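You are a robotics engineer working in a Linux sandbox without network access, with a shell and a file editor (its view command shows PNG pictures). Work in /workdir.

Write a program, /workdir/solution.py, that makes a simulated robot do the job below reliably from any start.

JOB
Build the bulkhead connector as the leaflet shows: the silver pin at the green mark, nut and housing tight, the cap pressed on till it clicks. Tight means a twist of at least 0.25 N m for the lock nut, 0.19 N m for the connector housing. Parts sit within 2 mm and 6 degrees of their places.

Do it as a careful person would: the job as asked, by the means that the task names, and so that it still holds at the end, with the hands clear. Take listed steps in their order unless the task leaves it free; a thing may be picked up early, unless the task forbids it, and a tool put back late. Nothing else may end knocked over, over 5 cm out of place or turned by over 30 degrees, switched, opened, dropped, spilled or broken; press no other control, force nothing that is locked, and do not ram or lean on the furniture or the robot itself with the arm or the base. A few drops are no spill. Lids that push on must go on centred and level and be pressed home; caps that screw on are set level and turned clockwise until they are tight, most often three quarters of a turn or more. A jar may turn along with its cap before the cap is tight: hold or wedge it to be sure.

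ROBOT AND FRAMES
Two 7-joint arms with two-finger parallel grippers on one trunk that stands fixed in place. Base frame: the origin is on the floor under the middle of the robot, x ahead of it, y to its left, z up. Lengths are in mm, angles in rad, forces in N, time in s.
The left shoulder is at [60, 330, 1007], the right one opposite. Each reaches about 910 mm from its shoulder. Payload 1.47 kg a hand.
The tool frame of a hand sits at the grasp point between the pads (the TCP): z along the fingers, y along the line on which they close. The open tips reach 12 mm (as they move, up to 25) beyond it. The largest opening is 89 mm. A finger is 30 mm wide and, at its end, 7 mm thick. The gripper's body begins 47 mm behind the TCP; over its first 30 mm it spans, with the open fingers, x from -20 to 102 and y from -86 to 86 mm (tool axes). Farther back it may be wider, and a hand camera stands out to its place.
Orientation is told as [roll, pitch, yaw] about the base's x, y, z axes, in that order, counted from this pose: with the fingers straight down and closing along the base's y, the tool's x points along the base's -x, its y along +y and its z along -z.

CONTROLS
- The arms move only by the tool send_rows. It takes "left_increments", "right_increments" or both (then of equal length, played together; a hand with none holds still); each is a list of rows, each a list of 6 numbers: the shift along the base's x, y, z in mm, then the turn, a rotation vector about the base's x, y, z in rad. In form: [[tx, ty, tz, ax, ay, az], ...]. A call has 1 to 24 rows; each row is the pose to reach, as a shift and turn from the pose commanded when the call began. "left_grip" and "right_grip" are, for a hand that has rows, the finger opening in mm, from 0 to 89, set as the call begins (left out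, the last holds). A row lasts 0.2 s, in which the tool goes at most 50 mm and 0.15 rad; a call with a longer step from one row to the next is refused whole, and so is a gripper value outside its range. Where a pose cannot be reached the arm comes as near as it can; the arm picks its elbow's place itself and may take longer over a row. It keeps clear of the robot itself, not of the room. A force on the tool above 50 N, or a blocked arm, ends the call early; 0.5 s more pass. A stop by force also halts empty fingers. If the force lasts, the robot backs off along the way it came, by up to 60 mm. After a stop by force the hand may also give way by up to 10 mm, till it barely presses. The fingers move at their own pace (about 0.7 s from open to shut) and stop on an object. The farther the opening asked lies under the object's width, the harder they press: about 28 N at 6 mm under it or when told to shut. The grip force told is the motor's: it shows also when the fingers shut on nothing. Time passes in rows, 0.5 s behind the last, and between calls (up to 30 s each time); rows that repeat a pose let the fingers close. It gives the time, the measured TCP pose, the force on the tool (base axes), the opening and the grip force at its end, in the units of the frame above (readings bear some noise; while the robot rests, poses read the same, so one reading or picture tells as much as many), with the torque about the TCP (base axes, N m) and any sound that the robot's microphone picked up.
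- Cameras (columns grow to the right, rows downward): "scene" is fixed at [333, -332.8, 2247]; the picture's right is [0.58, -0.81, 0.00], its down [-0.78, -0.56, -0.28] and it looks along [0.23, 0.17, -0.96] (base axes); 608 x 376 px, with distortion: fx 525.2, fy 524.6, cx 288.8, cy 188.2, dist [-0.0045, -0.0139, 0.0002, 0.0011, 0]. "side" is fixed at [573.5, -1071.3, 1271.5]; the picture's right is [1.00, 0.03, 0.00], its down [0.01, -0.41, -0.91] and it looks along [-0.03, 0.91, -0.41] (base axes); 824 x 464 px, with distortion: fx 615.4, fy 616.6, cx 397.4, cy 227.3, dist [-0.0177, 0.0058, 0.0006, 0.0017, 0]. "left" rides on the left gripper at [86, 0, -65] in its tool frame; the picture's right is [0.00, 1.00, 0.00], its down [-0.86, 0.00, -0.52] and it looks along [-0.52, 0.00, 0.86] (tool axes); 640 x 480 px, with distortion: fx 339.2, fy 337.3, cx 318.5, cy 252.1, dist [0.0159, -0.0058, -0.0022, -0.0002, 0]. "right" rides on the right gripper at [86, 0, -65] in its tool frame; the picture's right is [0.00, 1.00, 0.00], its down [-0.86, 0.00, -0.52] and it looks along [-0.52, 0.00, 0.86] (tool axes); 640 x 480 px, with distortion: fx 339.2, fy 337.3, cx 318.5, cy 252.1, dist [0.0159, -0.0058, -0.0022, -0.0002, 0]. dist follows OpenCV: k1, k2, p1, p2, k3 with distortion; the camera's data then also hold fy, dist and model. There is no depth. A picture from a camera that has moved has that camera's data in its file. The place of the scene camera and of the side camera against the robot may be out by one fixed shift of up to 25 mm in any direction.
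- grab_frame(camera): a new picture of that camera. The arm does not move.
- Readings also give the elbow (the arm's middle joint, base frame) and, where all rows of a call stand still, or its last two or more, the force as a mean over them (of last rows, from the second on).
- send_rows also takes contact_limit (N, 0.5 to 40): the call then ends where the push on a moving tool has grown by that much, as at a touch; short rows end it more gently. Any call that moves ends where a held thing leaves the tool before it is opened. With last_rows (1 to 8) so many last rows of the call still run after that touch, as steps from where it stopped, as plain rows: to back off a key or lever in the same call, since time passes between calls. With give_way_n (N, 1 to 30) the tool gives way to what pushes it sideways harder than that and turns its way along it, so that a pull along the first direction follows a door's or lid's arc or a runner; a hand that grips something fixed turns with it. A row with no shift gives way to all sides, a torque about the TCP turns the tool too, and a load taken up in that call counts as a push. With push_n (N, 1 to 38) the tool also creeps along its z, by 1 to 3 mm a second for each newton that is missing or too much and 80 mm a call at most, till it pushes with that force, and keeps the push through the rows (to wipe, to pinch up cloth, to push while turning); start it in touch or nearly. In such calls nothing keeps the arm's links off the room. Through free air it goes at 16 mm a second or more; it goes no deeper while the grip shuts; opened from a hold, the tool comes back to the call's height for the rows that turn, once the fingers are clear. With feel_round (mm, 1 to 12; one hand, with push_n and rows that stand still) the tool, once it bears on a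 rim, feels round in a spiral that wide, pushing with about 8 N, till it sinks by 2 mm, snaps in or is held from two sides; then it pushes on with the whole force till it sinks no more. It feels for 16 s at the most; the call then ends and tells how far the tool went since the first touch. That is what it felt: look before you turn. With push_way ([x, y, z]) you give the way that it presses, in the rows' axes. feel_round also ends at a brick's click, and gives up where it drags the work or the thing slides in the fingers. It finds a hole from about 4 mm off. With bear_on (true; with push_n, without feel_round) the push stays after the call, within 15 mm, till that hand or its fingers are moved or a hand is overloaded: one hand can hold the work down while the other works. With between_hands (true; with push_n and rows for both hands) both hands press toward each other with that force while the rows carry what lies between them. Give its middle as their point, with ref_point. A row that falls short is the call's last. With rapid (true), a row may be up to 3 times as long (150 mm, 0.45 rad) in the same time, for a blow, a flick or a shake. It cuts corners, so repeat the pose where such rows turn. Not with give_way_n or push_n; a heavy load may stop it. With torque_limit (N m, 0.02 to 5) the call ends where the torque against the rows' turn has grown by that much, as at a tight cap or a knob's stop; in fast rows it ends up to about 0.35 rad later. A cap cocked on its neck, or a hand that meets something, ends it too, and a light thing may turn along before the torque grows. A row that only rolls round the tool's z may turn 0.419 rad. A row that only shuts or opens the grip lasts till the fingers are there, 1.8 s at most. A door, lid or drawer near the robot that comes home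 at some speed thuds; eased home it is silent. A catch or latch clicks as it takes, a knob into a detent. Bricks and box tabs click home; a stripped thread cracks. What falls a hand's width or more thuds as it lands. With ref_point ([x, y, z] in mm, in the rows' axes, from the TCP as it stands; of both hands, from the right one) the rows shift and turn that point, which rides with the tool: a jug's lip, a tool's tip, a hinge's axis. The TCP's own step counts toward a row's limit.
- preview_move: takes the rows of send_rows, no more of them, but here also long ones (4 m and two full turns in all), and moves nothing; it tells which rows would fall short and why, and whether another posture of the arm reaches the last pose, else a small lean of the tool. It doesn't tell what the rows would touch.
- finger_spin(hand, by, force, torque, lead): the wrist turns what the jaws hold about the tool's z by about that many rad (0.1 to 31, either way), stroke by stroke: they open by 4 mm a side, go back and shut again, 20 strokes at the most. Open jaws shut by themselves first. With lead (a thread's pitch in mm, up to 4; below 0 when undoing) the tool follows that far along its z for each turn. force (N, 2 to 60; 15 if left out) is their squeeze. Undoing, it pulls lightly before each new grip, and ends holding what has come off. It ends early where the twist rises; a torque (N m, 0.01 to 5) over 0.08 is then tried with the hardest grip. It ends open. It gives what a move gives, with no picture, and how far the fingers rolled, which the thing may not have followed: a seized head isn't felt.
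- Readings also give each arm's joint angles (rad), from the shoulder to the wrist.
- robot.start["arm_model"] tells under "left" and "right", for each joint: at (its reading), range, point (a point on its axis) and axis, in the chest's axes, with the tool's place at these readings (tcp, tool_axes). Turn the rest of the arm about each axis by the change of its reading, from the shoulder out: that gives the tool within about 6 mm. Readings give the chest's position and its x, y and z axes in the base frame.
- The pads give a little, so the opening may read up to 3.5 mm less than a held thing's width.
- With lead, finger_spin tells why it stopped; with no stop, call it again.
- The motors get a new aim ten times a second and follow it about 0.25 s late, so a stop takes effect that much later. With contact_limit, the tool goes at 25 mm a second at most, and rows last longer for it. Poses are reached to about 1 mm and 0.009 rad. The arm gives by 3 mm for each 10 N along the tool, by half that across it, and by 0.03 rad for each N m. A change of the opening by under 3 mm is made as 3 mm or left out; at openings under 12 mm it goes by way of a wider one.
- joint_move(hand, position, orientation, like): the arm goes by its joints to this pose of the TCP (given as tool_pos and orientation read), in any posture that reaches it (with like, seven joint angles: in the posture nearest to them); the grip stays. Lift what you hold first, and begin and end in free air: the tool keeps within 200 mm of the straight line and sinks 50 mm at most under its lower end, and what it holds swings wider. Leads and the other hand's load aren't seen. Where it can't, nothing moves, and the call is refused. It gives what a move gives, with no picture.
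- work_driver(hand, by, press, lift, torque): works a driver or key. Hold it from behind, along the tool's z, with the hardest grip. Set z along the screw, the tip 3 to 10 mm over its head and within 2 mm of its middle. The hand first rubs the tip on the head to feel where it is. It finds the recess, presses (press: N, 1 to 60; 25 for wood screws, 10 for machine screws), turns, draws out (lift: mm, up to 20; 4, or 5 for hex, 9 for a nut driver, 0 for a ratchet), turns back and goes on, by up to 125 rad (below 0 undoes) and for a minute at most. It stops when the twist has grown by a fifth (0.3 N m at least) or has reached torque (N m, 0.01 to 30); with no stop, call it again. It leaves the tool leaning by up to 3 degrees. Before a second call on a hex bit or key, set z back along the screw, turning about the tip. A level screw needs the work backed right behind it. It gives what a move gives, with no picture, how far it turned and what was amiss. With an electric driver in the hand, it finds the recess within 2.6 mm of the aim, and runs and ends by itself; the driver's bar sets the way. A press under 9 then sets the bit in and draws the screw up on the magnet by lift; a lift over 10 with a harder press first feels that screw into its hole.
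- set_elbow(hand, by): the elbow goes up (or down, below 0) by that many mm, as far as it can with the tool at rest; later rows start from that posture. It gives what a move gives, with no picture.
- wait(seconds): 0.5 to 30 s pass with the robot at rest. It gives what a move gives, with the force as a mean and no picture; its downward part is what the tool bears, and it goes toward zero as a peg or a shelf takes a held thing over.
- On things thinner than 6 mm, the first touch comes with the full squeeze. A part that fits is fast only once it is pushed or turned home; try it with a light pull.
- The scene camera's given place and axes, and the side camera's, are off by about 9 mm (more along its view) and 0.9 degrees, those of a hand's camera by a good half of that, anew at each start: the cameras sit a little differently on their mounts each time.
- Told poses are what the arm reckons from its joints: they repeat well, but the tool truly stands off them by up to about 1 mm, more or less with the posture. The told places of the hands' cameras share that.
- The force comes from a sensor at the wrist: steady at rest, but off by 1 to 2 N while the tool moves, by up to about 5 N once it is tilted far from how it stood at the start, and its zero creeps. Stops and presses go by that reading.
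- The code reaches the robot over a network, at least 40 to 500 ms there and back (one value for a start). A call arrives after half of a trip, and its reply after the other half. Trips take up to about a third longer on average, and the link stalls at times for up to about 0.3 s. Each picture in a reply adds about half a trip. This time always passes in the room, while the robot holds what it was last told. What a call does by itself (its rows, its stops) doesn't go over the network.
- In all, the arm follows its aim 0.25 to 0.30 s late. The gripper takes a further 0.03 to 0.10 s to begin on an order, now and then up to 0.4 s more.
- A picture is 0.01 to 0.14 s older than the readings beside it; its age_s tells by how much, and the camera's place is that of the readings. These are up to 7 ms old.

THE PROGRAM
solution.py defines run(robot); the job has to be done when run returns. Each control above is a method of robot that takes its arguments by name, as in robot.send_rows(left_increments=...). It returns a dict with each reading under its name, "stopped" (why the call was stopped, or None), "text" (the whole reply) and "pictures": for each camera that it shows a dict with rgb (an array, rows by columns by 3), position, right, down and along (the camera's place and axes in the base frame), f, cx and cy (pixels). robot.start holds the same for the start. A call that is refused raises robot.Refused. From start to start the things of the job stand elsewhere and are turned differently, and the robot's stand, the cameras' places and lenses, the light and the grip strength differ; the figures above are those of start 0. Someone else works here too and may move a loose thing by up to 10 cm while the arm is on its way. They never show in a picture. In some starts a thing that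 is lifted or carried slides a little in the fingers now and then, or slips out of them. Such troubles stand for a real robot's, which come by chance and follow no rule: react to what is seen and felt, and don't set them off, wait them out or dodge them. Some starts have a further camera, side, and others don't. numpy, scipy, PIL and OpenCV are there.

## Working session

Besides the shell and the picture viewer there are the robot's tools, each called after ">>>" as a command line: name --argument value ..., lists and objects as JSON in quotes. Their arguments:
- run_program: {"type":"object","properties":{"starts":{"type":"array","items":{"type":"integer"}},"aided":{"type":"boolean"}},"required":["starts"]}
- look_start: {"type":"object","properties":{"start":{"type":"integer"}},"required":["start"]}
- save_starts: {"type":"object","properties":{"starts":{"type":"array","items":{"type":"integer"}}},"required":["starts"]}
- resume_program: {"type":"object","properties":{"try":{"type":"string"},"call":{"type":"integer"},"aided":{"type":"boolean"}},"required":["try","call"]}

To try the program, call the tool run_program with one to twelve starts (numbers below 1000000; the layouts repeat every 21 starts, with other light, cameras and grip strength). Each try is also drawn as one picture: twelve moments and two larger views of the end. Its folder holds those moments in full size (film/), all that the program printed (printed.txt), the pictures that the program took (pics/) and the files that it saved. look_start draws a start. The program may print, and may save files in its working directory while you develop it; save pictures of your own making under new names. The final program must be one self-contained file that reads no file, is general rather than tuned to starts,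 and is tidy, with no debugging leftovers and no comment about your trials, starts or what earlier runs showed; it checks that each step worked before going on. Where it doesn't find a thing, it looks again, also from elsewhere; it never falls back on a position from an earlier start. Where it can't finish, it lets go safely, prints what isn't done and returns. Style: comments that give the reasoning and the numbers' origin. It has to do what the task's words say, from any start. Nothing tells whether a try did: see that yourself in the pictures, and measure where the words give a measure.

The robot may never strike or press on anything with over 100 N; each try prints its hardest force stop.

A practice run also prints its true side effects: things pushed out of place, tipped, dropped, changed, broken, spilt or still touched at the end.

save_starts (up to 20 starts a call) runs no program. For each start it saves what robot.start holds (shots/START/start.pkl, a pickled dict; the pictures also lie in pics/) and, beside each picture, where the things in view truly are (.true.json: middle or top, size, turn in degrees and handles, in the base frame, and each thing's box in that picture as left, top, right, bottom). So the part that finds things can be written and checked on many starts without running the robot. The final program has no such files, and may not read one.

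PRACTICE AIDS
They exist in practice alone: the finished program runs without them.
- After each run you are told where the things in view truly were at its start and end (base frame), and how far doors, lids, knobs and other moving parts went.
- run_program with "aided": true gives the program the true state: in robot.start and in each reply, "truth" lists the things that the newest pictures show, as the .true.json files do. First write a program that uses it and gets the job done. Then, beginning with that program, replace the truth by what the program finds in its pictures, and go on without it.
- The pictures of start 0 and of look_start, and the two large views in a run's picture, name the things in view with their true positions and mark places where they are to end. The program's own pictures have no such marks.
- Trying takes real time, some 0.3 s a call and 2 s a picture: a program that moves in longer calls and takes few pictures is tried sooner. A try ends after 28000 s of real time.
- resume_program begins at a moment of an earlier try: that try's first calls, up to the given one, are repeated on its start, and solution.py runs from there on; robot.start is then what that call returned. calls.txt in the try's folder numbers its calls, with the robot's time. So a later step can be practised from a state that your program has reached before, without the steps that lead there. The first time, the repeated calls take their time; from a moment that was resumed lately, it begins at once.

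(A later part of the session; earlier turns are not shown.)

```bash
cd /workdir && cat src/f_arm.py src/g_plan.py
```

```text
# ---------------------------------------------------------------------------------------------
# One arm
# ---------------------------------------------------------------------------------------------

class Stuck(Exception):
    """The job cannot go on."""


class Missed(Exception):
    """This attempt at a part has failed and the hand is empty: look again and start over."""


# Lengths taken from the robot's arm model: shoulder to elbow, elbow to wrist, the wrist's
# sideways offset and from there to the TCP; the forearm's own axis is 12.75 degrees steeper.
UPPER_ARM, FOREARM, WRIST_OFFSET, HAND_LENGTH, FOREARM_BEND = 297.7, 351.2, 76.0, 246.0, 12.75
ROLL = 120.0  # the wrist rolls 150 degrees either way from pointing the camera outward
EASY_POSTURE = [0, 0.35, 0, 1.6, 0, 1.0, 0]  # elbow up, wrist in the middle of its ranges
READ_AXES = np.diag([-1.0, 1.0, -1.0])  # the tool's axes at the orientation reading 0, 0, 0


class Arm:
    def __init__(self, robot, side):
        self.robot, self.side = robot, side
        self.sign = 1 if side == "left" else -1
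        self.shoulder = np.array([60.0, 330.0 * self.sign, 1007.0])
        # So far out that the upper arm leans forward as it does at work; through the upright it may flip.
        self.parking = Pose(np.array([650.0, 470.0 * self.sign, 980.0]), hand_axes(0, 10))
        self.mount = CAMERA
        self.held = None  # (part, its pose in the tool frame)
        self.heard_snap = False
        self._note(robot.start)

    def _note(self, reply):
        self.reply = reply
        axes = Rotation.from_euler("xyz", reply[self.side + "_orientation"]).as_matrix() @ READ_AXES
        self.tool = Pose(np.array(reply[self.side + "_tool_pos"], float), axes)
        self.opening = reply[self.side + "_grip_width"]
        self.grip_force = reply[self.side + "_grip_force"]
        self.force = np.array(reply[self.side + "_ft_force"])
        self.twist = reply[self.side + "_moment"][2]  # positive while it resists a clockwise turn
        self.joints = reply[self.side + "_joint angles"]
        self.heard_snap |= "snap" in reply["text"]

    @property
    def gripping(self):
        """Whether something is between the fingers; quite shut, they show a force all the same."""
        return self.grip_force > 2 and self.opening > 2

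    @property
    def flipped(self):
        """Shoulder or wrist have gone over into their mirror posture, in which they soon meet a stop."""
        return abs(self.joints[2]) > 1.5 or self.joints[5] < 0.05

    def outward(self, place):
        return heading_of(place - self.shoulder)

    def spare(self, tool):
        """The reach that is left at a pose in mm, or less than 0 if the pose is not to be used."""
        along = tool.axes[:, 2]
        offset = tool.at - HAND_LENGTH * along - self.shoulder
        wrist = offset - WRIST_OFFSET * unit(offset - (offset @ along) * along)
        reach = np.linalg.norm(wrist)
        if not 250 < reach < UPPER_ARM + FOREARM or tool.at[1] * self.sign < -200:
            return -1.0
        # If the upper arm passes the upright, at 80 degrees in this triangle, the shoulder drifts round.
        rise = np.arcsin(wrist[2] / reach)
        if rise + np.arccos((UPPER_ARM ** 2 + reach ** 2 - FOREARM ** 2) / (2 * UPPER_ARM * reach)) > np.radians(80):
            return -1.0
        # If the hand comes in line with the forearm, the wrist flips over and loses its reach.
        bend = np.arccos((FOREARM ** 2 + reach ** 2 - UPPER_ARM ** 2) / (2 * FOREARM * reach))
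        slope = rise - bend - np.radians(FOREARM_BEND)
        forearm = np.cos(slope) * level(heading_of(wrist)) + np.sin(slope) * UP
        if forearm @ along > np.cos(np.radians(20)) or along[2] > forearm[2] and tool.axes[2, 0] > 0:
            return -1.0
        if abs(wrap(tool.yaw - self.outward(tool.at))) > ROLL + 1 or abs(tool.yaw) > 165:
            return -1.0
        return UPPER_ARM + FOREARM - reach

    def outlook(self, place, distance, turn=0.0, lean=31.0):
        """A pose in reach from which the camera aims at a place, as near the turn and lean as may be."""
        for share, change in itertools.product((1, 0.75, 0.5), sorted(range(-24, 25, 3), key=abs)):
            axes = hand_axes(self.outward(place) + share * turn, lean + change)
            tool = Pose(place - axes @ self.mount.apply(distance * UP), axes)
            if self.spare(tool) > 20:
                return tool
        return None

    def look(self):
        picture = self.robot.grab_frame(camera=self.side)["pictures"][self.side]
        return View(picture, self)

    def follow(self, poses, opening=None, **options):
        """Go through these poses, one a row. True unless a limit stopped the arm."""
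        if opening is not None:
            options[self.side + "_grip"] = float(np.clip(opening, 0, WIDE_OPEN))
        start = self.tool
        for first in range(0, len(poses), 22):
            batch = poses[first:first + 22]
            options[self.side + "_increments"] = [
                np.r_[pose.at - start.at, rotvec(pose.axes @ start.axes.T)].tolist() for pose in batch]
            self._note(self.robot.send_rows(**options))
            if self.reply["stopped"]:
                return False
            start = batch[-1]
        return True

    def glide(self, *goals, opening=None):
        """Straight moves through free air that ease in and out, so that no corner is cut."""
        poses, start = [], self.tool
        for goal in goals:
            turn = abs(goal.yaw - start.yaw) + np.degrees(np.linalg.norm(start.swing_to(goal)))
            # The middle row is 1.6 times the mean, and must stay under 50 mm and 0.15 rad.
            rows = int(max(start.distance_to(goal) / 28, turn / 4.8, 1.5 * np.cbrt(start.distance_to(goal)))) + 1
            poses += [start.toward(goal, (1 - np.cos(np.pi * row / rows)) / 2) for row in range(1, rows + 1)]
            start = goal
        return self.follow(poses + [start], opening) and self.tool.distance_to(start) < 6

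    def lower(self, goal, limit, step=1.5):
        """Creep straight down onto a pose. True if it got there, False if it touched something."""
        heights = span(0, max(self.tool.at[2] - goal.at[2], 0.1), step)[-2::-1]
        return self.follow([goal.shifted(height * UP) for height in heights], contact_limit=limit)

    def rise(self, height):
        return self.glide(self.tool.shifted(height * UP))

    def grip(self, opening):
        self.follow([self.tool], opening)

    def unwind(self):
        """From high up, go to the parking place by the joints, which takes them away from their stops."""
        orientation = Rotation.from_matrix(self.parking.axes @ READ_AXES).as_euler("xyz")
        for _ in range(2):
            try:
                return self._note(self.robot.joint_move(hand=self.side, position=self.parking.at.tolist(),
                                                        orientation=orientation.tolist(), like=EASY_POSTURE))
            except self.robot.Refused:  # folded up, the arm has more ways to choose from
                self.glide(self.parking.shifted(-210 * level(self.outward(self.parking.at))))
        self.glide(self.parking)


# ---------------------------------------------------------------------------------------------
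# Keeping clear of things, and choosing how to take them
# ---------------------------------------------------------------------------------------------

ON_ITS_SIDE, ON_ITS_HEAD = 50.0, 170.0  # from these tilts on, a part is taken to lie so


def lies_flat(pose):
    """The tilt of a propped part is not seen well enough to aim its far end at a hole."""
    return abs(pose.tilt - 90) < 7


def block(pose, half_x, half_y, radius, top):
    """Something in the way: an upright box with rounded corners on the bench, as one row of numbers."""
    return np.r_[pose.at[:2], level(pose.yaw)[:2], half_x, half_y, radius, top]


def block_of(part, pose):
    axis = pose.axes[:, 2]
    return block(Pose(part.middle(pose), spin(heading_of(axis))), part.height / 2 * np.hypot(*axis[:2]), 0,
                 part.radius, part.top(pose))


def gaps(points, blocks):
    """For each point and block: how far the point lies beside it, and how far above its top."""
    x, y, cos, sin, half_x, half_y, radius, top = blocks.T
    dx, dy = points[:, :1] - x, points[:, 1:2] - y
    out_x, out_y = np.abs(dx * cos + dy * sin) - half_x, np.abs(dy * cos - dx * sin) - half_y
    return np.sqrt(np.maximum(out_x, 0) ** 2 + np.maximum(out_y, 0) ** 2) - radius, points[:, 2:] - top


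def clearance(points, blocks):
    beside, above = np.maximum(gaps(points, blocks), 0)
    return np.sqrt(np.min(beside ** 2 + above ** 2, initial=np.inf))


def lift_needed(points, blocks, margin):
    """How far these points must rise to pass over everything by the margin."""
    beside, above = gaps(points, blocks)
    return margin - np.min(above[beside < margin], initial=points[:, 2].min() - BENCH)


def filling(blocks):
    """Points all through the blocks."""
    grid = lattice(span(*BENCH_X, 4), span(*BENCH_Y, 4), [BENCH])
    beside, above = gaps(grid, blocks)
    heights = np.max(-above, axis=1, where=beside < 1, initial=-1)
    return np.vstack([grid[heights >= z] + z * UP for z in span(0, heights.max(), 8)])


@dataclass
class Grasp:
    """A way to hold a part, how awkward it is, and the pose in which the part is to arrive."""
    arm: Arm
    part: Part
    source: Pose  # the part as the fingers shut on it
    hold: Pose  # the tool in the part's frame
    gap: float  # between each open finger and the part
    cost: float
    target: Pose = None

    @property
    def opening(self):
        return round(self.part.width + 2 * self.gap)

    @property
    def lowest(self):
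        """How far the hand stays above the part's underside once that stands upright."""
        return self.hold.apply(hand_points(round(self.part.width)))[:, 2].min()

    def crowding(self, pose, blocks):
        """What it costs to have the open hand near other things. The fingertips may land on low ones."""
        hand = (pose @ self.hold).apply(hand_points(self.opening))
        low = hand[:, 2].min() + 3
        near = blocks[(blocks[:, -1] > low) & (np.linalg.norm(blocks[:, :2] - pose.at[:2], axis=1) < 350)]
        room = clearance(hand[hand[:, 2] < BENCH + 110], near)
        return (max(9 - room, 0) / 3) ** 2 if room > 1.5 and low > BENCH else np.inf


def pinching(part, place, cover, heading, lean):
    """The tool's pose when the fingers, shut on a part, reach down to this place.

    Leaning fingers reach lowest with one corner. That goes just behind the place, so that
    the pads cover about two thirds as much of what lies above it as upright ones would."""
    axes = hand_axes(heading, lean)
    behind = np.clip(0.35 * cover / np.tan(np.radians(lean)), -13, 13)
    corner = place - behind * level(heading)
    return Pose(corner - axes @ [-np.copysign(PAD, lean), 0, tip_reach(part.width)], axes)


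def end_holds(arm, part, source):
    """Ways to take a part that stands, if only roughly, on one end."""
    upright = source.tilt < 1
    downhill = 5 if upright else heading_of(source.axes.T @ -UP)
    for lean, turn in itertools.product((6, 12, 19, 25, 31, 38, 45, 52, 57), range(-180, 180, 10 if upright else 15)):
        heading = downhill + turn
        askew = source.tilt * np.sin(np.radians(turn))  # a propped part is best taken by its level diameter
        if abs(askew) > 25 or part is LOWER and upright and abs(wrap(heading, 180)) < 33:
            continue  # a pad that lands on or beside the key flat would turn it in the fingers
        if part is GASKET and lean < 19:
            continue  # only the corner of a finger fits into its curve
        # The gasket would fold if squeezed across, so it is pinched by its wall.
        for wall in (0,) if part is not GASKET else (arm.sign,) if upright else (1, -1):
            place = part.bite * UP + wall * part.face * level(heading + 90)
            hold = pinching(part, place, part.height - part.bite, heading, lean)
            yield Grasp(arm, part, source, hold, 0, ((lean - 19) / 11) ** 2 + (askew / 10) ** 2)


def head_holds(arm, part, source):
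    """Ways to take a part that lies upside down, from any side; each is along x in the part's own frame.

    To tip it onto its side the hand swings by nearly a right angle, so it starts with the camera low."""
    for turn, lean in itertools.product(range(0, 360, 10), (-38, -25, 19, 38)):
        hold = part.upended(Pose(np.zeros(3))) @ pinching(part, part.bite * UP, part.height - part.bite, 0, lean)
        yield Grasp(arm, part, source @ Pose(np.zeros(3), spin(turn)), hold, 0, 0)


def side_holds(arm, part, source):
    """Ways to take a part that lies on its side: across its axis, with the fingers down to below it."""
    axis = source.axes[:, 2]
    across = unit(np.cross(UP, axis))
    side = source.inverse() @ Pose(source.at, np.column_stack([axis, across, np.cross(axis, across)]))
    # A pin is taken beside its collar, best by the head, which the collar lifts off the mat.
    waists = (74, 29, 16) if part in PINS else (0.45 * part.height,)
    for (rank, along), heading, lean, skew in itertools.product(
            enumerate(waists), (0, 180), (-30, -19, 6, 19, 31, 38, 45, 52), (0, 25, -25, 45, -45)):
        cost = rank + ((lean - 10) / 30) ** 2 + (skew / 20) ** 2
        if part in PINS:  # pads that come at it askew swing it into line
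            swung = nudged(source, np.array([0, 0, 0, 0, 0, skew]), pivot=along * UP) if skew else source
            hold = side @ pinching(part, [along, 0, -part.width / 2], 0.75 * part.width, heading, lean)
            yield Grasp(arm, part, swung, hold, 16 * np.tan(np.radians(abs(skew))), cost)
        else:  # a thick part leaves room to lean the hand round its axis instead
            depth, rolled = 9 - abs(skew) / 9, Pose(np.zeros(3), rot([np.radians(0.6 * skew), 0, 0]))
            hold = side @ rolled @ pinching(part, [along, 0, -depth], 1.5 * depth, heading, lean)
            yield Grasp(arm, part, source, hold, 0, cost)


def strain(arm, tool):
    """What it costs to work at a pose: little with reach to spare and the wrist near its middle."""
    spare = min(arm.spare(tool), arm.spare(tool.shifted(70 * UP)))
    if spare < 1:
        return np.inf
    aside = wrap(tool.yaw - arm.outward(tool.at))
    return (aside / 70) ** 2 + (max(45 - spare, 0) / 15) ** 2 + max(14 - spare, 0)


def clear_grasps(arms, part, source, blocks, failed=()):
    """All ways to take a part as it lies without touching anything else; failed tool poses are shunned."""
    grasps = []
    holds = head_holds if source.tilt > ON_ITS_HEAD else side_holds if source.tilt > ON_ITS_SIDE else end_holds
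    for way in (way for arm in arms for way in holds(arm, part, source)):
        tool = way.source @ way.hold
        way.cost += strain(way.arm, tool)
        if way.cost == np.inf or way.gap and clearance(way.source.apply(part.skin), blocks) <= 0:
            continue
        way.cost += 3 * sum(tool.distance_to(bad) < 8 and tool.angle_to(bad) < 15 for bad in failed)
        for gap in (4.5,) if part is GASKET else (7.0, 4.0):
            grasp = replace(way, gap=way.gap + gap, cost=way.cost + (7 - gap) / 3)
            grasp.cost += grasp.crowding(grasp.source, blocks)
            grasps += [grasp] * bool(grasp.cost < np.inf)
    return sorted(grasps, key=lambda grasp: grasp.cost)


def drags(arms, part, source, blocks):
    """Ways to draw a part out of a tight or distant spot lengthwise, the shut fingertips on its back."""
    for way, veer in itertools.product((30, -30, 55, -55), (0, 20, -20)):
        along = np.sign(way) * level(heading_of(source.axes[:, 2]) + veer)
        path = [source.shifted(step * along) for step in span(0, abs(way), 15)]
        nose = np.array([pose.apply(part.height * (way > 0) * UP) for pose in path])
        if clearance(nose, blocks) <= 0 or not 530 < nose[-1, 0] < max(850, nose[0, 0] - 5):
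            continue
        cost = abs(way) / 30 + abs(veer) / 10
        if not clear_grasps(arms, part, path[-1], blocks):  # then more room or less distance is a step toward it
            distance = min(np.hypot(*(part.middle(path[-1]) - arm.shoulder)[:2]) for arm in arms)
            cost += 60 - min(clearance(nose[-1:], blocks), 50) + max(distance - 750, 0) / 3
        for arm, share, heading, lean in itertools.product(arms, (0.1, 0.5, 0.9), range(-160, 161, 20), (8, 19, 37)):
            axes = hand_axes(heading, lean)
            back = source.apply(share * part.height * UP) + part.width / 2 * UP
            hold = source.inverse() @ Pose(back - axes @ [5 - PAD, 0, tip_reach(0)], axes)
            drag = Grasp(arm, part, source, hold, -part.width / 2, cost, path[-1])
            for pose in path:
                drag.cost += strain(arm, pose @ hold) / len(path)
                drag.cost += drag.crowding(pose, blocks) / len(path) if drag.cost < np.inf else 0
            if drag.cost < np.inf:
                yield drag


def easiest(grasps, target, period, blocks):
    """The grasp that best brings its part to a target, which may be turned by whole periods; or None."""
    best, least = None, np.inf
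    for grasp in itertools.takewhile(lambda grasp: grasp.cost < least, grasps):
        heading = (target @ grasp.hold).yaw
        for aside in (0, 40, -40, 75, -75, 110, -110) if period < 360 else (0,):
            turn = grasp.arm.outward(target.at) + aside - heading
            if period:
                turn -= wrap(turn, period)
            elif grasp.part in PINS:  # along or across the pitch circle, so that no miss ends in the next hole
                turn += wrap(target.yaw - heading - turn, 90)
            turned = Pose(target.at, spin(turn) @ target.axes)
            cost = grasp.cost + strain(grasp.arm, turned @ grasp.hold)
            cost += grasp.crowding(turned, blocks) if cost < least else 0
            if cost < least:
                best, least = replace(grasp, target=turned, cost=cost), cost
    return best
```

```bash
cd /workdir && cat src/h_bench.py
```

```text
# ---------------------------------------------------------------------------------------------
# The bench: what stands where, and moving about above it
# ---------------------------------------------------------------------------------------------

# Places to look down on. The first four cover the bench; the rest show what fingers or tall
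# things hid from there.
LOOKOUTS = [(700, 350), (700, 100), (700, -150), (700, -400),
            (620, -480), (800, -280), (600, -230), (820, -30), (580, 20), (800, 230), (600, 260), (680, 470)]
# Views of the plate for calibration: distance, turn, lean, and how far beside it the camera aims.
PLATE_VIEWS = [(230, 0, 25, 90), (215, 70, 22, 0), (225, 0, 4, 0), (215, -70, 22, 0), (230, 0, 25, -90)]
# Views of a fallen part from all sides: turn and lean.
ROUND_VIEWS = [(100, 0), (0, 0), (-100, 0), (0, 40)]


def on_bench(pose):
    """The pose without the tilt and the height that a fit may have given it."""
    return Pose(np.r_[pose.at[:2], BENCH], spin(pose.yaw))


class Bench:
    def __init__(self, robot):
        self.arms = [Arm(robot, side) for side in ("left", "right")]
        self.fixture = self.shell = self.rack = self.stand = None
        self.lying = {}  # part that is not yet mounted -> its pose
        self.fallen = set()  # those of them that do not stand as they should
        self.first_views, self.first_parts = [], None  # the bench as it was found
        self.built = 45.0  # height of the connector so far

    def nearer_arm(self, place):
        return min(self.arms, key=lambda arm: np.linalg.norm(place - arm.shoulder))

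    def furniture(self):
        return np.array([block(self.fixture, 44, 64, 6, BENCH + 24),
                         block(self.rack, 35, 63, 3, BENCH + 6), block(self.rack, 35, 51, 3, BENCH + RACK_TOP),
                         block(self.stand, 34, 48, 3, BENCH + 6), block(self.stand, 34, 14, 3, BENCH + 14)])

    def connector(self):
        return block(self.fixture, 0, 0, 29, BENCH + self.built)[None]

    def blocks(self, but=None, connector=True):
        """Everything in the way, but for one part and, if so wished, the connector."""
        if self.stand is None:  # nothing is known yet: stay above the tallest thing, a pin in the rack
            return block(Pose(np.zeros(3)), 2000, 2000, 0, BENCH + 90)[None]
        return np.vstack([self.furniture(), *[self.connector()] * connector,
                          *(block_of(part, pose) for part, pose in self.lying.items() if part is not but)])

    def skins(self):
        """Points all over the connector and the loose parts."""
        return np.vstack([filling(self.connector())] + [pose.apply(part.skin) for part, pose in self.lying.items()])

    def free_spots(self, part, near):
        """Places on the mat with room for a part, the handiest first."""
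        blocks, inward = self.blocks(but=part), -level(self.nearer_arm(near).outward(near))
        spots = list(lattice(span(580, 740, 20), span(-400, 400, 25), [BENCH]))
        spots.sort(key=lambda spot: np.linalg.norm(spot - near) + spot[0])
        # At the very end of its reach the hand leans so much that it can only bring a part a little nearer.
        nearer = [np.r_[near[:2], BENCH] + step * inward for step in (60, 45, 30) if near[0] > 820]
        room = max(part.radius, part.height / 2) + 22
        return [spot for spot in nearer + spots if clearance(spot[None], blocks) > room][:25]

    def free_slots(self):
        return [slot for slot in self.rack.apply(SLOTS)
                if all(np.linalg.norm(slot - pose.at) > 6 for pose in self.lying.values())]

    def safe_height(self, arm, tool, opening=0):
        """The lowest height of the TCP at which the hand and what it holds clear everything here."""
        cloud = tool.apply(hand_points(round(max(arm.opening, opening))))
        if arm.held:
            part, held = arm.held
            cloud = np.vstack([cloud, (tool @ held).apply(part.cloud) - part.slide * UP])
        return tool.at[2] + lift_needed(cloud, self.blocks(), 12)

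    def travel(self, arm, goal, opening=None):
        """Straight up, across no higher than need be, and straight down to the goal."""
        for other in self.arms:
            if other is not arm and other.tool.distance_to(other.parking) > 20:
                self.park(other)
        for again in range(3):
            way = 1 + arm.tool.distance_to(goal) + 2 * abs(goal.yaw - arm.tool.yaw)
            height = max(self.safe_height(arm, arm.tool.toward(goal, share), opening or 0)
                         for share in span(0, 1, 15 / way))
            risen = arm.tool.at[2] > height - 1 or arm.rise(height - arm.tool.at[2])
            stops = [goal.shifted((height - goal.at[2]) * UP)] if goal.at[2] < height - 1 else []
            arrived = risen and arm.glide(*stops, goal, opening=opening)
            self.check_hold(arm)
            if arrived and (again or not arm.flipped):
                return
            self.park(arm)  # and start afresh from there
            arm.unwind()
        raise Stuck(f"the {arm.side} arm does not get to {np.round(goal.at)}")

    def park(self, arm):
        height = max(self.safe_height(arm, arm.tool.toward(arm.parking, share)) for share in span(0, 1, 0.04))
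        if height > arm.tool.at[2]:
            arm.rise(height - arm.tool.at[2])
        if not arm.glide(arm.parking) or arm.flipped:
            arm.unwind()

    def check_hold(self, arm):
        if arm.held and not arm.gripping:
            part, arm.held = arm.held[0], None
            raise Missed(f"the {part.name} slipped out of the fingers")

    def look_at(self, place, distance, arm=None, turn=0.0, lean=31.0, opening=WIDE_OPEN):
        arm = arm or self.nearer_arm(place)
        tool = arm.outlook(place, distance, turn, lean)
        if tool is None:
            return None
        self.travel(arm, tool.shifted(max(self.safe_height(arm, tool, opening) - tool.at[2], 0) * UP), opening)
        return arm.look()

    def overviews(self, lookouts):
        """Pictures of the bench, each taken only when it is asked for."""
        for x, y in lookouts:
            place = np.array([x, y, BENCH])
            arm = self.nearer_arm(place)
            view = self.look_at(place, 400, arm, turn=-arm.outward(place))
            if view:
                yield view

    def survey(self):
        """Calibrate both cameras, then find the fixture, the rack with its pins and all loose parts."""
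        for arm in self.arms:
            arm.unwind()
        views = list(self.overviews(LOOKOUTS[:4]))
        self.fixture = self.shell = self.best_sighting(find_plate, views, "fixture")
        for arm in self.arms:
            self.calibrate(arm)
        self.rack = self.best_sighting(find_rack, views, "pin rack")
        for part in LOOSE:
            self.lying[part] = self.best_sighting(lambda view: self.find(view, part), views, part.name)
        self.read_rack()
        self.stand = Pose(self.lying[GASKET].at, self.fixture.axes)
        self.first_views, self.first_parts = views[:4], self.skins()

    def best_sighting(self, find, views, name):
        """The best-borne-out find in the pictures; with none, more are taken and added."""
        found = max(map(find, views), key=lambda item: item[0])[1]
        more = self.overviews(LOOKOUTS[len(views):])
        while found is None:
            views.append(next(more, None))
            if views[-1] is None:
                raise Stuck(f"the {name} is nowhere to be seen")
            found = find(views[-1])[1]
        return found

    def find(self, view, part):
        def off_fixture(place):
            return np.hypot(*(place - self.fixture.at)[:2]) > 45

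        support, pose = find_part(view, part, BENCH + part.start, off_fixture)
        if part is GASKET and self.stand and not (pose and pose.distance_to(self.stand) < 20):
            return find_part(view, part, BENCH, off_fixture)  # it has left its stand
        return support, pose

    def calibrate(self, arm):
        """Find how the camera really sits on the hand, from several views of the white plate."""
        traces = []
        for distance, turn, lean, aside in PLATE_VIEWS:
            place = self.fixture.at + 24 * UP + aside * level(arm.outward(self.fixture.at) + 90)
            view = self.look_at(place, distance, arm, turn, lean)
            if view:
                pose = best_pose(view, PLATE, around(self.fixture, 27, 3), width=3)
                pose, support = fit([view], PLATE, pose, (5, 5, 10, 1, 1, 2))
                traces += [Trace(view, PLATE, pose, 2)] * bool(support > 0.5)
        if len(traces) < 4:
            raise Stuck(f"the {arm.side} camera does not show the fixture clearly")

        def plate(values):
            return nudged(self.fixture, np.r_[values[6:9], 0, 0, values[9]])

        def misses(values):
            arm.mount = nudged(CAMERA, values[:6])
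            return np.concatenate([trace.misses(nudged(plate(values), error))
                                   for trace, error in zip(traces, values[10:].reshape(-1, 6))])

        # Unknown are the camera's mount, the plate's place and the arm's own small error at each view.
        slack = np.array([5, 5, 5, 0.5, 0.5, 0.5] + [15, 15, 0.3, 2] + [0.3, 0.3, 0.3, 0.1, 0.1, 0.1] * len(traces))
        self.fixture = on_bench(self.fixture)
        rough = least_squares(lambda scaled: np.r_[misses(scaled * slack), scaled], 0 * slack).x * slack
        values = adjust(misses, slack, rough)
        if np.median(np.abs(misses(values))) > 0.6:
            raise Stuck(f"the {arm.side} camera cannot be calibrated")
        self.fixture = self.shell = on_bench(plate(values))

    def anchor(self, view, arm):
        """Measure fixture and shell anew in this picture, so that the arm's own errors drop out."""
        clouds = [self.shell.apply(np.vstack([circle(28, z)[:, :3] for z in (24, self.built)]))]
        if arm.held:
            clouds.append((view.tool @ arm.held[1]).apply(arm.held[0].cloud))
        view = view.without(*clouds)
        seat = self.fixture.inverse() @ self.shell
        fixture, support = fit([view], PLATE, self.fixture, (2, 2, 0.3, 0.01, 0.01, 0.7), reaches=(5, 2, 1.5))
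        if support > 0.5:
            self.fixture = on_bench(fixture)
        # The shell has a millimetre of play in the fixture.
        shell, support = fit([view], FLANGE, self.fixture @ seat, (0.5, 0.5, 0.01, 0.01, 0.01, 0.7), reaches=(2, 1.5))
        self.shell = on_bench(shell) if support > 0.5 else self.fixture @ seat

    def read_rack(self):
        """Tell the silver pin from the gold ones."""
        for lean in (10, 22, 0):  # seen aslant, each pin shows its length
            view = self.look_at(self.rack.at + 50 * UP, 190, lean=lean)
            if view is None:
                continue
            rack = best_pose(view, RACK, around(on_bench(self.rack), 12, 2), 2)
            rack, support = fit([view], RACK, rack, (3, 3, 0.3, 0.01, 0.01, 2))
            gold = [gold_shaft(view, slot) for slot in rack.apply(SLOTS)]
            least, second = np.sort(gold)[:2]
            if support > 0.5 and least < 0.5 * second and second > 0.2:
                self.rack, self.lying[EARTH] = on_bench(rack), Pose(rack.apply(SLOTS[np.argmin(gold)]))
                others = sorted(rack.apply(np.delete(SLOTS, np.argmin(gold), 0)),
                                key=lambda place: np.linalg.norm(place - self.fixture.at))
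                self.lying.update(zip(GOLD, map(Pose, others)))
                return
        raise Stuck("the silver pin cannot be told from the gold ones")

    def resight(self, part, view):
        """Where a part is in a last picture from just above, or None if it has been moved."""
        last = self.lying[part]
        if part in PINS:  # it stands where its hole is
            rack, support = fit([view], RACK, self.rack, (2, 2, 0.3, 0.01, 0.01, 1))
            return Pose((rack @ self.rack.inverse() @ last).at, last.axes) if support > 0.4 else last
        pose = check_part(view, part, last, 8)[1]
        if pose is None or pose.distance_to(last) > 6:
            return None
        turn = wrap(pose.yaw - last.yaw, part.period or 360)
        return Pose(pose.at, spin(turn) @ last.axes) if abs(turn) < 10 else None

    def seek(self, part, last, trust=True):
        """Find a part that has been moved, put down or dropped. True if it is found.

        Mostly it stands upright near where it was last. That is not assumed without trust, nor of
        a disc whose two faces can only be told apart from close by."""
        trust = trust and not part.relief
        known = self.forget(part)
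        glimpse = self.seek_upright(part, [np.clip(last[:2], (600, -520), (820, 480))])
        pose = glimpse if glimpse and trust and self.stands_free(part, glimpse) else self.seek_fallen(part)
        if pose is None:
            glimpse = glimpse or self.seek_upright(part, LOOKOUTS)
            pose = glimpse and part not in PINS and self.look_round(part, glimpse) or glimpse
        if pose is None:
            return False
        # A disc that is being turned over shows little of which face is which, but it has not swapped them.
        if (known and known.tilt > ON_ITS_SIDE and part.height < part.radius
                and known.axes[:, 2] @ pose.axes[:, 2] < -0.7):
            pose = part.upended(pose)
            self.fallen.add(part)
        self.lying[part] = pose
        return True

    def forget(self, part):
        """Strike a part off the loose ones. Gives the pose that it had."""
        self.fallen.discard(part)
        return self.lying.pop(part, None)

    def on_barrel(self, part):
        """Whether a loose part has come to sit as it should. Lifted off a thread, it would take the shell along."""
        pose = self.shell.inverse() @ self.lying[part]
        return pose.tilt < 7 and np.hypot(*pose.at[:2]) < 4 and pose.at[2] < part.rest + 6

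    def stands_free(self, part, pose):
        """Whether a part can be at this pose; one that seems to be inside the furniture lies on it."""
        return part in PINS or clearance(pose.apply(part.height / 2 * UP + 0.8 * face_points(part) * [1, 1, 0]),
                                         self.furniture()) > 0

    def seek_upright(self, part, lookouts):
        if part not in PINS:
            return next(filter(None, (self.find(view, part)[1] for view in self.overviews(lookouts))), None)
        view = self.look_at(self.rack.at + RACK_TOP * UP, 200)
        self.rack = on_bench(fit([view], RACK, self.rack, (2, 2, 0.3, 0.01, 0.01, 1))[0])
        return next((Pose(slot) for slot in self.free_slots()
                     if gold_shaft(view, slot) > 0.3 or hole_light(view, np.r_[slot[:2], BENCH + RACK_TOP]) > 35), None)

    def seek_fallen(self, part):
        """Compare the bench with the first pictures of it, then go round what is new."""
        doubtful, evidence = np.vstack([self.first_parts, self.skins()]), []
        for before in self.first_views:
            self.travel(before.arm, before.tool, WIDE_OPEN)
            evidence.append(Evidence(before.arm.look(), part, doubtful, before))
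        return next(filter(None, (self.look_round(part, pose, evidence)
                                  for shown, pose in find_fallen(evidence, part) if shown > 0.1)), None)

    def look_round(self, part, pose, evidence=()):
        """The exact pose of a part that has been glimpsed at this one, from close pictures; or None."""
        doubtful = filling(self.blocks())
        self.lying[part] = pose  # so that the hand keeps clear of it
        views = [self.look_at(part.middle(pose), 190, turn=turn, lean=lean) for turn, lean in ROUND_VIEWS]
        views = list(filter(None, views))
        del self.lying[part]
        if not views:
            return None
        evidence = [*evidence, *(Evidence(view, part, doubtful) for view in views)]
        shown, pose = find_fallen(evidence, part, near=part.middle(pose))[0]
        if shown < (0.6 if part in PINS else 1.9):  # a pin has no outline to add to its score
            return None
        if part.bottom(pose) > BENCH + 8 and clearance(pose.apply(part.skin), self.blocks()) > 8:
            return None  # what seems to float is the leaflet's picture of the part
        pose = right_way_up(evidence, part, pose)
        if part not in PINS and pose.tilt < 3 and abs(pose.at[2] - BENCH) < 2.5:
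            upright = max((check_part(view, part, on_bench(pose), 4) for view in views), key=lambda item: item[0])[1]
            if upright:
                return upright
        self.fallen.add(part)
        return pose
```

```bash
cd /workdir && cat src/i_job.py src/j_run.py
```

```text
# ---------------------------------------------------------------------------------------------
# The job
# ---------------------------------------------------------------------------------------------

CENTRE = Pose(np.zeros(3))  # the seat of a part that needs no turning, in the shell's frame
HOVER = 12.0  # a part is checked this far above the connector
RELAY = 60.0  # the cost of laying a part on its side again: more than that of any way to stand it up
# Where to try when a part does not go in: along the heading (the direction that the fingers do
# not centre), across it, and turned (degrees).
NUDGES = [(0, 0, 0), (1, 0, 0), (-1, 0, 0), (0, 0, 3), (0, 0, -3), (0, 0.9, 0), (0, -0.9, 0), (2, 0, 0), (-2, 0, 0)]
# A pin that has swung in the fingers misses by much more. Only on the rack is there room to feel that far.
RACK_NUDGES = [(along, 0, 0) for along in sorted(span(-12.5, 12.5, 2.5), key=abs)]


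class Job:
    def __init__(self, robot):
        self.bench = Bench(robot)
        self.core = Pose(np.zeros(3), spin(KEY))  # the lower insert's axis and green mark in the shell's frame
        self.proud = 0.0  # how far above its rest the gasket has been felt

    def fitter(self):
        """The arm that inspects, presses and turns. The arms disagree by up to 2 mm, so one does it all."""
        return self.bench.nearer_arm(self.bench.shell.at)

    # Taking and setting down

    def take(self, grasp):
        arm, part, pose, bench = grasp.arm, grasp.part, grasp.source, self.bench
        over = part.top(pose) - (pose @ grasp.hold).apply(hand_points(grasp.opening))[:, 2].min()
        bench.travel(arm, (pose @ grasp.hold).shifted((over + 22) * UP), grasp.opening)
        if part not in bench.fallen:
            pose = bench.resight(part, arm.look())
        if pose is None:
            raise Missed(f"the {part.name} is not where it was")
        goal = pose @ grasp.hold
        arm.glide(goal.shifted((over + 6) * UP))
        if part is GASKET or part in PINS and pose.tilt > ON_ITS_SIDE:
            # So thin a thing is squeezed out again unless the fingertips bear on what it lies on.
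            arm.lower(goal.shifted(-3 * UP), 4, step=1)
            arm.follow([arm.tool.shifted(-UP)] * 2)
        else:
            arm.lower(goal, 5, step=2.5)
        if arm.tool.at[2] > goal.at[2] + (5 if part in bench.fallen else 3):
            raise Missed(f"the fingers touched something on their way to the {part.name}")
        arm.grip(part.width - part.squeeze)
        if part is SEAL:  # rubber takes a moment to settle between the pads
            arm.follow([arm.tool] * 3)
        # The pads give by up to 3.5 mm, and they may have caught a pin by its collar.
        widest = (2 * part.radius if part in PINS else part.width) + 3
        if not (arm.gripping and part.width - 5.5 <= arm.opening <= widest):
            arm.grip(grasp.opening)
            raise Missed(f"the fingers did not close on the {part.name}")
        held = arm.tool.inverse() @ pose
        held.at[1] = grasp.hold.inverse().at[1]  # the fingers have pushed it into their middle
        arm.held = part, held
        del bench.lying[part]
        return pose

    def check_in_hand(self, arm, view):
        """Measure how the part sits in the fingers now; it may have slid between the pads."""
        part, held = arm.held
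        if part in PINS:  # the camera sees a pin nearly end on, and it mirrors what is around it
            return
        # The soft seal is an oval while it is held.
        squash = Pose(np.zeros(3), np.diag([1, min((arm.opening + 0.8) / part.width, 1) if part is SEAL else 1, 1]))
        believed, frame = view.tool @ squash @ held, spin(view.tool.yaw)
        pivot = held.inverse().apply([0, 0, tip_reach(part.width) - 4])
        loose = 4 if part is GASKET else 0.3  # held by its wall, it can sag and swing
        slack = (2, 0.2, 2, loose, 1.5, 2 if part.period else loose)
        slides = [nudged(believed, np.array([x, 0, z, 0, pitch, 0]), frame, pivot)
                  for x, z, pitch in lattice(span(-9, 9, 1.5), span(-max(part.slide, 10), 5, 1.5), span(-12, 12, 4))]
        slid = best_pose(view, part.shape, [believed] + slides, width=0.9)
        (pose, support), (other, more) = (fit([view], part.shape, start, slack, frame, pivot, reaches=(3, 2, 1.5))
                                          for start in (believed, slid))
        if more > support + 0.08:
            pose, support = other, more
        seen = view.tool.inverse() @ pose
        seen = Pose(seen.at, rot(rotvec(seen.axes)))
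        # One picture is good to about 3 mm in depth and 4 degrees; within that the grip is the better guide.
        if support > 0.3 and (part is GASKET or seen.distance_to(held) > 3.5 or seen.angle_to(held) > 4.5):
            arm.held = part, seen

    def feel_in(self, arm, goal, within, nudges):
        """Lower the held part onto a pose, trying beside it if it stops more than so far above."""
        part, held = arm.held
        for along, across, turn in nudges:
            if turn and not part.period:
                continue
            tool = Pose(goal.at + spin(arm.tool.yaw) @ [along, across, 0], spin(turn) @ goal.axes) @ held.inverse()
            arm.rise(3 * bool(along or across or turn))
            arm.glide(Pose(np.r_[tool.at[:2], arm.tool.at[2]], tool.axes))
            arm.lower(tool, 6)
            self.bench.check_hold(arm)
            if arm.tool.at[2] < tool.at[2] + within:
                arm.grip(part.width + 10)
                arm.held = None
                return True
        return False

    def insert(self, arm, seat):
        """Bring the held part to its seat (in the shell's frame, at bench height). True if it went in."""
        part, bench = arm.held[0], self.bench

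        def hovering():
            return (bench.shell @ seat).shifted((bench.built + HOVER + part.slide) * UP) @ arm.held[1].inverse()

        for _ in range(1 if part in PINS else 2):  # each miss swings a pin further round in the fingers
            bench.travel(arm, hovering())
            for _ in range(3):
                view = arm.look()
                self.check_in_hand(arm, view)
                bench.anchor(view, arm)
                if arm.tool.distance_to(hovering()) < 3 and arm.tool.angle_to(hovering()) < 2.5:
                    break
                bench.travel(arm, hovering())
            fingers = arm.held[1].inverse().apply(hand_points(round(arm.opening)))[:, 2].min()
            low = max(part.rest - 1.5, part.floor - fingers)
            # A part may hang 5 mm lower in the fingers than it seems; one that has missed stops 10 mm short.
            if self.feel_in(arm, (bench.shell @ seat).shifted(low * UP), 3 if part in PINS else 7.5, NUDGES):
                return True
        return False

    def set_down(self, arm, pose):
        """Put the held part down on the mat, or stand a pin in the rack."""
        part, bench = arm.held[0], self.bench
        racked = part in PINS and pose.at[2] > BENCH + 2 and pose.tilt < 1
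        bench.travel(arm, pose.shifted((45 if racked else 20) * UP) @ arm.held[1].inverse())
        if not racked:
            self.feel_in(arm, pose.shifted(-6 * UP), np.inf, NUDGES[:1])
        elif not self.feel_in(arm, pose.shifted(9 * UP), 6, RACK_NUDGES):
            self.let_go(arm)
        bench.lying[part] = pose

    def let_go(self, arm):
        """Put the held part on a free spot of the mat, just as it hangs."""
        part, pose = arm.held[0], arm.tool @ arm.held[1]
        self.set_down(arm, part.resting(self.bench.free_spots(part, pose.at)[0], pose.axes))

    def drag(self, part):
        """Draw a part that cannot be gripped out into the open. True if there was a way to try it."""
        bench, source = self.bench, self.bench.lying[part]
        ways = drags(bench.arms, part, source, bench.blocks(but=part)) if source.tilt > ON_ITS_SIDE else ()
        drag = min(ways, key=lambda way: way.cost, default=None)
        if drag:
            arm, start = drag.arm, source @ drag.hold
            bench.travel(arm, start.shifted(20 * UP), 0)
            arm.lower(start.shifted(-4 * UP), 3, step=1)
            shift = drag.target.at - source.at
            arm.follow([arm.tool.shifted(share * shift) for share in span(0, 1, 0.05)], push_n=5, push_way=[0, 0, -1])
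            arm.rise(70)
        return bool(drag)

    def stopovers(self, part, source):
        """Poses in which to put a part down, the most useful first: cost, pose, step it may be turned by."""
        bench = self.bench
        spots = list(enumerate(bench.free_spots(part, source.at)))
        balance = np.degrees(np.arctan2(part.radius, part.height / 2))  # tilted less, it rocks onto its base

        def tilted(tilt):
            return rot(np.radians(tilt - source.tilt) * level(heading_of(source.axes[:, 2]) + 90)) @ source.axes

        if source.tilt > ON_ITS_HEAD:  # first onto its side, well out, where the hand can lean far
            axes = rot([0, np.radians(90 + (90 - balance) / 3), 0]) @ spin(180)
            for rank, spot in enumerate(bench.free_spots(part, np.r_[760, source.at[1:]])):
                yield rank / 5, part.resting(spot, axes), 1
            yield RELAY, part.resting(spots[0][1], source.axes), 1
            return
        if part not in PINS:
            for share, (rank, spot) in itertools.product((0, 0.45, 0.75) if source.tilt > ON_ITS_SIDE else (0,), spots):
                yield 10 + 43 * share + rank / 5, part.resting(spot, tilted(share * balance)), 1
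        elif source.tilt < ON_ITS_SIDE or lies_flat(source):
            for slot in bench.free_slots():
                yield 10, Pose(slot, tilted(0)), 1
        if source.tilt > ON_ITS_SIDE:  # it may have to be laid another way round before it can be stood up
            for (rank, spot), heading in itertools.product(spots, range(0, 360, 30)):
                axes = spin(heading - heading_of(source.axes[:, 2])) @ tilted(90)
                yield RELAY + 2 * rank, part.resting(spot, axes), 360

    def way_home(self, grasps, part, seat):
        """The best of these grasps for putting a part on the connector, or None."""
        if part in PINS:  # the pin must be well in its hole before the fingers come down to the others
            grasps = [grasp for grasp in grasps if grasp.lowest > part.floor - part.mouth + 8]
        goal = (self.bench.shell @ seat).shifted(max(part.rest, part.floor - part.bite) * UP)
        return easiest(grasps, goal, part.period, self.bench.blocks(but=part, connector=False))

    def cost_onward(self, part, pose, seat):
        """What it will cost to go on from a stopover."""
        bench, blocks = self.bench, self.bench.blocks(but=part)
        if pose.tilt < ON_ITS_SIDE and part in bench.fallen:
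            return 0
        grasps = clear_grasps(bench.arms, part, pose, blocks)
        if pose.tilt < ON_ITS_SIDE:
            home = self.way_home(grasps, part, seat)
            return min(home.cost if home else np.inf, 15 + grasps[0].cost if grasps else np.inf)
        handy = [grasp for grasp in grasps if grasp.source is pose and grasp.cost < 7]
        stands = itertools.takewhile(lambda stop: stop[0] < RELAY, self.stopovers(part, pose))
        way = next(filter(None, (easiest(handy, stand, 1, blocks) for _, stand, _ in stands)), None)
        if way is None and part in PINS:
            way = self.way_home(handy, part, seat)
        return way.cost if way else 100  # laid in the open, it can at least be taken again

    def plan(self, part, seat, failed):
        """A grasp and True for the way to the connector, or else one that leaves the part better placed."""
        bench, source, blocks = self.bench, self.bench.lying[part], self.bench.blocks(but=part)
        grasps, fallen = clear_grasps(bench.arms, part, source, blocks, failed), part in bench.fallen
        best = direct = self.way_home(grasps, part, seat) if not fallen or part in PINS and lies_flat(source) else None
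        least = best.cost + 20 * fallen if best else np.inf  # a fallen pin is better stood in the rack first
        for cost, pose, period in self.stopovers(part, source):
            grasp = easiest(grasps, pose, period, blocks) if cost < least else None
            if grasp and cost + grasp.cost < least:
                cost += grasp.cost + self.cost_onward(part, grasp.target, seat)
                if cost < least:
                    best, least = grasp, cost
        return best, best is direct

    def mount(self, part, seat):
        """Fetch a part and put it on the connector. Gives the arm that did it."""
        bench, failed, trust = self.bench, [], True
        for _ in range(15):
            grasp, home = self.plan(part, seat, failed)
            if grasp is None:  # one that seemed to stand may in truth be propped on something
                if not ((self.drag(part) or trust) and bench.seek(part, bench.lying[part].at, trust=False)):
                    raise Stuck(f"there is no clear way to take the {part.name}")
                trust = False
                continue
            arm, trust, done = grasp.arm, True, False
            try:
                source = self.take(grasp)
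                done = home and self.insert(arm, Pose(seat.at, bench.shell.axes.T @ grasp.target.axes))
                if not done:
                    self.set_down(arm, source if home else grasp.target)
            except Missed as trouble:
                print(f"{trouble}; looking again")
                trust = not failed
                failed.append(grasp.source @ grasp.hold)
            last = arm.tool.at
            at_connector = np.hypot(*(last - bench.shell.at)[:2]) < 60
            if at_connector:
                bench.built = max(bench.built, part.rest + part.height)
            if done:
                return arm
            arm.rise(70)
            found = bench.seek(part, last, trust)
            if at_connector and (not found or bench.on_barrel(part)):
                bench.forget(part)  # it may have dropped into its place; the step's own check will tell
                return arm
            if not found:
                raise Stuck(f"the {part.name} is lost")
        raise Stuck(f"the {part.name} could not be fitted")

    def inspect(self, part, seat):
        """Where a part really sits on the connector, in the shell's frame, or None if it is not there."""
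        bench = self.bench
        view = bench.look_at(bench.shell.at + (part.rest + part.height) * UP, 160, self.fitter, lean=20)
        bench.anchor(view, self.fitter)
        expected = (bench.shell @ seat).shifted(part.rest * UP)
        if part in (GASKET, NUT, RING):  # what they sit on stands out above them
            view = view.without(bench.shell.apply(circle(24, bench.built)[:, :3]))
        heights = span(-9 if part is NUT else 0, 30, 1.5)
        pose = best_pose(view, part.shape, [expected.shifted(up * UP) for up in heights])
        pose, support = fit([view], part.shape, pose, (0.4, 0.4, 4, 2, 2, 3 if part.period else 0.01))
        if part is HOUSING:  # its outline is lost against the flange, which has the same green
            support = painted(view, pose.apply(face_points(part)), part.paint)
        return bench.shell.inverse() @ pose if support > 0.45 else None

    def upright(self, heading, tips, opening):
        """The tool straight down over the connector, its fingertips at this height."""
        place = self.bench.shell.at + (tips + tip_reach(opening)) * UP
        return Pose(place, hand_axes(self.fitter.outward(place) + heading, 0))

    def press(self, part, force, heading=0.0):
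        """Press a part down with the fingertips. Gives how far it still stands above its rest."""
        bench, arm, opening = self.bench, self.fitter, part.spread
        top = part.rest + max(high for _, outer, _, high in part.shape.tubes if outer > opening / 2)
        bench.travel(arm, self.upright(heading, bench.built + 30, opening), opening)
        arm.lower(self.upright(heading, top - 2, opening), 5, step=2.5)
        arm.follow([arm.tool] * 8, push_n=force)
        above = arm.tool.at[2] - self.upright(heading, top, opening).at[2]
        # The arm's aim has sunk by 0.7 mm a newton. Spread fingers open, lest they take the part along.
        arm.glide(arm.tool.shifted((bench.built + 20 - top + 0.7 * force) * UP), opening=1.15 * opening)
        return above

    def tighten(self, part, tips, needed):
        """Screw a part down, fingertips at this height, until it bears the needed twist. Gives the turns."""
        bench, arm = self.bench, self.fitter
        opening, stroke = part.width + 14, 2 * ROLL - 20
        start = self.upright(ROLL, tips, part.width)
        bench.travel(arm, start.shifted((bench.built + 30 - tips) * UP), opening)
        arm.glide(start.shifted((part.rest + part.height + 5 - tips) * UP))
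        if not arm.lower(start, 6, step=4):
            raise Stuck(f"the fingers cannot get round the {part.name}")
        for strokes in range(12):  # it takes four turns at most, that is seven strokes
            zero, peak, angle = arm.twist, 0.0, 0.0
            arm.grip(part.width - 12)
            while angle < stroke - 5 and peak < 1.2 * needed:
                # Rows of 0.1 rad: the twist then overshoots no further than the pads would slip anyway.
                rows = [Pose(arm.tool.at - THREAD * turn / 360 * UP, spin(-turn) @ arm.tool.axes)
                        for turn in span(0, stroke - angle, 5.7)[1:]]
                if not arm.follow(rows, torque_limit=0.22):
                    peak = self.bear(arm, 1.55 * needed + zero) - zero
                angle = start.yaw - arm.tool.yaw
            arm.grip(opening)
            if peak >= 1.2 * needed:
                arm.rise(bench.built + 14 - tips)
                return (strokes * stroke + angle) / 360
            # The part has drawn the hand aside, so the first move misses by that much. A grip off
            # the middle would lever the shell out of its pocket.
            arm.glide(start)
            arm.glide(start)
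        raise Stuck(f"the {part.name} does not get tight")

    def bear(self, arm, twist):
        """Turn on in small steps, reading the twist at rest, until it reaches this. Gives the highest."""
        peak = -np.inf
        for _ in range(10):
            arm.follow([Pose(arm.tool.at, spin(-1.7) @ arm.tool.axes)] * 3)
            peak = max(peak, arm.twist)
            if peak > twist:
                break
        return peak

    def fit_part(self, part, seat=CENTRE):
        """Mount a part and see that it sits. One that has fallen off again is fetched once more."""
        for _ in range(2):
            self.mount(part, seat)
            sits = self.bed_gasket() if part is GASKET else self.settle(part, seat)
            if sits:
                return sits
            if not self.bench.seek(part, self.bench.shell.at):
                break
        raise Stuck(f"the {part.name} does not sit in its place")

    def settle(self, part, seat):
        """Where a part sits, or None if it does not; one that seems to hang too high is pressed home."""
        felt_home = False
        for heading in (0, 90, 45, None):
            pose = self.inspect(part, seat)
            if pose and (felt_home or pose.at[2] < part.rest + 2.5 and pose.tilt < 7):
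                return pose
            felt_home = heading is not None and self.press(part, 10, heading) < 1.5
        return None

    def bed_gasket(self):
        """It tends to hang on the barrel's thread, so it is pressed down all round. True once it lies flat."""
        heights = [np.inf]
        for heading in (90, 0, 45, -45, 90, 0):
            heights.append(self.press(GASKET, 10, heading))
            self.proud = max(heights[-2:])
            if self.proud < 2.5:  # fingertips that miss it land 4 mm lower, on the flange
                return self.proud > -2 or self.inspect(GASKET, CENTRE) is not None
        return False

    # The steps of the leaflet

    def gasket(self):
        self.fit_part(GASKET)

    def screw_down(self, part, tips, needed, home):
        """Tighten a threaded part, and see that it has run all the way down."""
        travel = THREAD * self.tighten(part, tips, needed)
        self.bench.built = max(self.bench.built - travel, home + part.height, 45)
        if part.rest - travel > home + 1:
            raise Stuck(f"the {part.name} has jammed on its thread")

    def nut(self):
        for _ in range(3):
            pose = self.fit_part(NUT)
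            if pose.at[2] > NUT.rest - 3.5 or self.press(NUT, 5) > -4:
                # The fingertips must keep above the gasket, or its drag would pass for tightness.
                return self.screw_down(NUT, 31 + max(self.proud, 0), 0.25, 28)
            # Its faces look alike, but upside down it falls past the thread.
            self.bench.lying[NUT] = NUT.upended(self.bench.shell.shifted(28 * UP))
            self.bench.fallen.add(NUT)
        raise Stuck("the lock nut does not catch its thread")

    def lower_insert(self):
        pose = self.fit_part(LOWER, self.core)
        self.core = Pose(np.r_[pose.at[:2], 0], spin(pose.yaw))

    def hole(self, number):
        """A hole of the lower insert in the shell's frame; number 0 is at the green mark."""
        return self.core @ Pose(PITCH_CIRCLE * level(60 * number), spin(60 * number))

    def read_holes(self, arm, pins):
        """What stands in each hole, seen from above; if not so many pins, it looks again otherwise."""
        bench = self.bench
        for turn, lean in ((0, 28), (50, 28), (-50, 22)):
            view = bench.look_at(bench.shell.at + EARTH.mouth * UP, 150, arm, turn, lean)
            bench.anchor(view, arm)
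            found = [pin_in(view, (bench.shell @ self.hole(number)).apply(EARTH.mouth * UP)) for number in range(6)]
            if found[0] == EARTH.name and found.count(None) == 6 - pins:
                break
        return found

    def pins(self):
        bench, found = self.bench, [None] * 6
        for count, pin in enumerate(PINS, 1):
            for _ in range(3):
                # The holes nearest the robot come first, where they hide least from the camera.
                number = next(number for number in (0, 5, 4, 3, 1, 2) if not found[number])
                now = self.read_holes(self.mount(pin, self.hole(number)), count)
                if now[0] == EARTH.name and now.count(None) == 6 - count:
                    found = now
                    break
                if pin is EARTH and pin.name in now:  # in the wrong hole: it is drawn out again
                    bench.lying[pin] = (bench.shell @ self.hole(now.index(pin.name))).shifted(pin.rest * UP)
                    bench.built = pin.mouth
                elif not bench.seek(pin, bench.shell.at):
                    break
            if found.count(None) != 6 - count:
                raise Stuck(f"a {pin.name} is not in its hole")

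    def seal(self):
        self.fit_part(SEAL, self.core)

    def upper_insert(self):
        self.fit_part(UPPER, self.core)

    def housing(self):
        self.fit_part(HOUSING)
        self.screw_down(HOUSING, 55, 0.19, 38)

    def ring(self):
        self.fit_part(RING)

    def cap(self):
        for arm in self.bench.arms:
            arm.heard_snap = False
        self.fit_part(CAP)
        for force in (20, 28, 36):
            self.press(CAP, force)
            if any(arm.heard_snap for arm in self.bench.arms):
                return
        raise Stuck("the cap does not click")


def run(robot):
    job = Job(robot)
    steps = [("finding the parts", job.bench.survey), ("gasket", job.gasket), ("lock nut", job.nut),
             ("lower insert", job.lower_insert), ("pins", job.pins), ("seal disc", job.seal),
             ("upper insert", job.upper_insert), ("housing", job.housing), ("coding ring", job.ring),
             ("cap", job.cap)]
    try:
        while steps:
            steps[0][1]()
            steps.pop(0)
    except (Stuck, robot.Refused) as trouble:
        print(f"Stopped: {trouble}. Not done: {', '.join(name for name, _ in steps)}.")
    for arm in job.bench.arms:
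        with contextlib.suppress(Stuck, Missed, robot.Refused):
            if arm.held:
                job.let_go(arm)
            elif arm.grip_force > 5:
                arm.grip(arm.opening + 12)
        with contextlib.suppress(robot.Refused):
            job.bench.park(arm)
```

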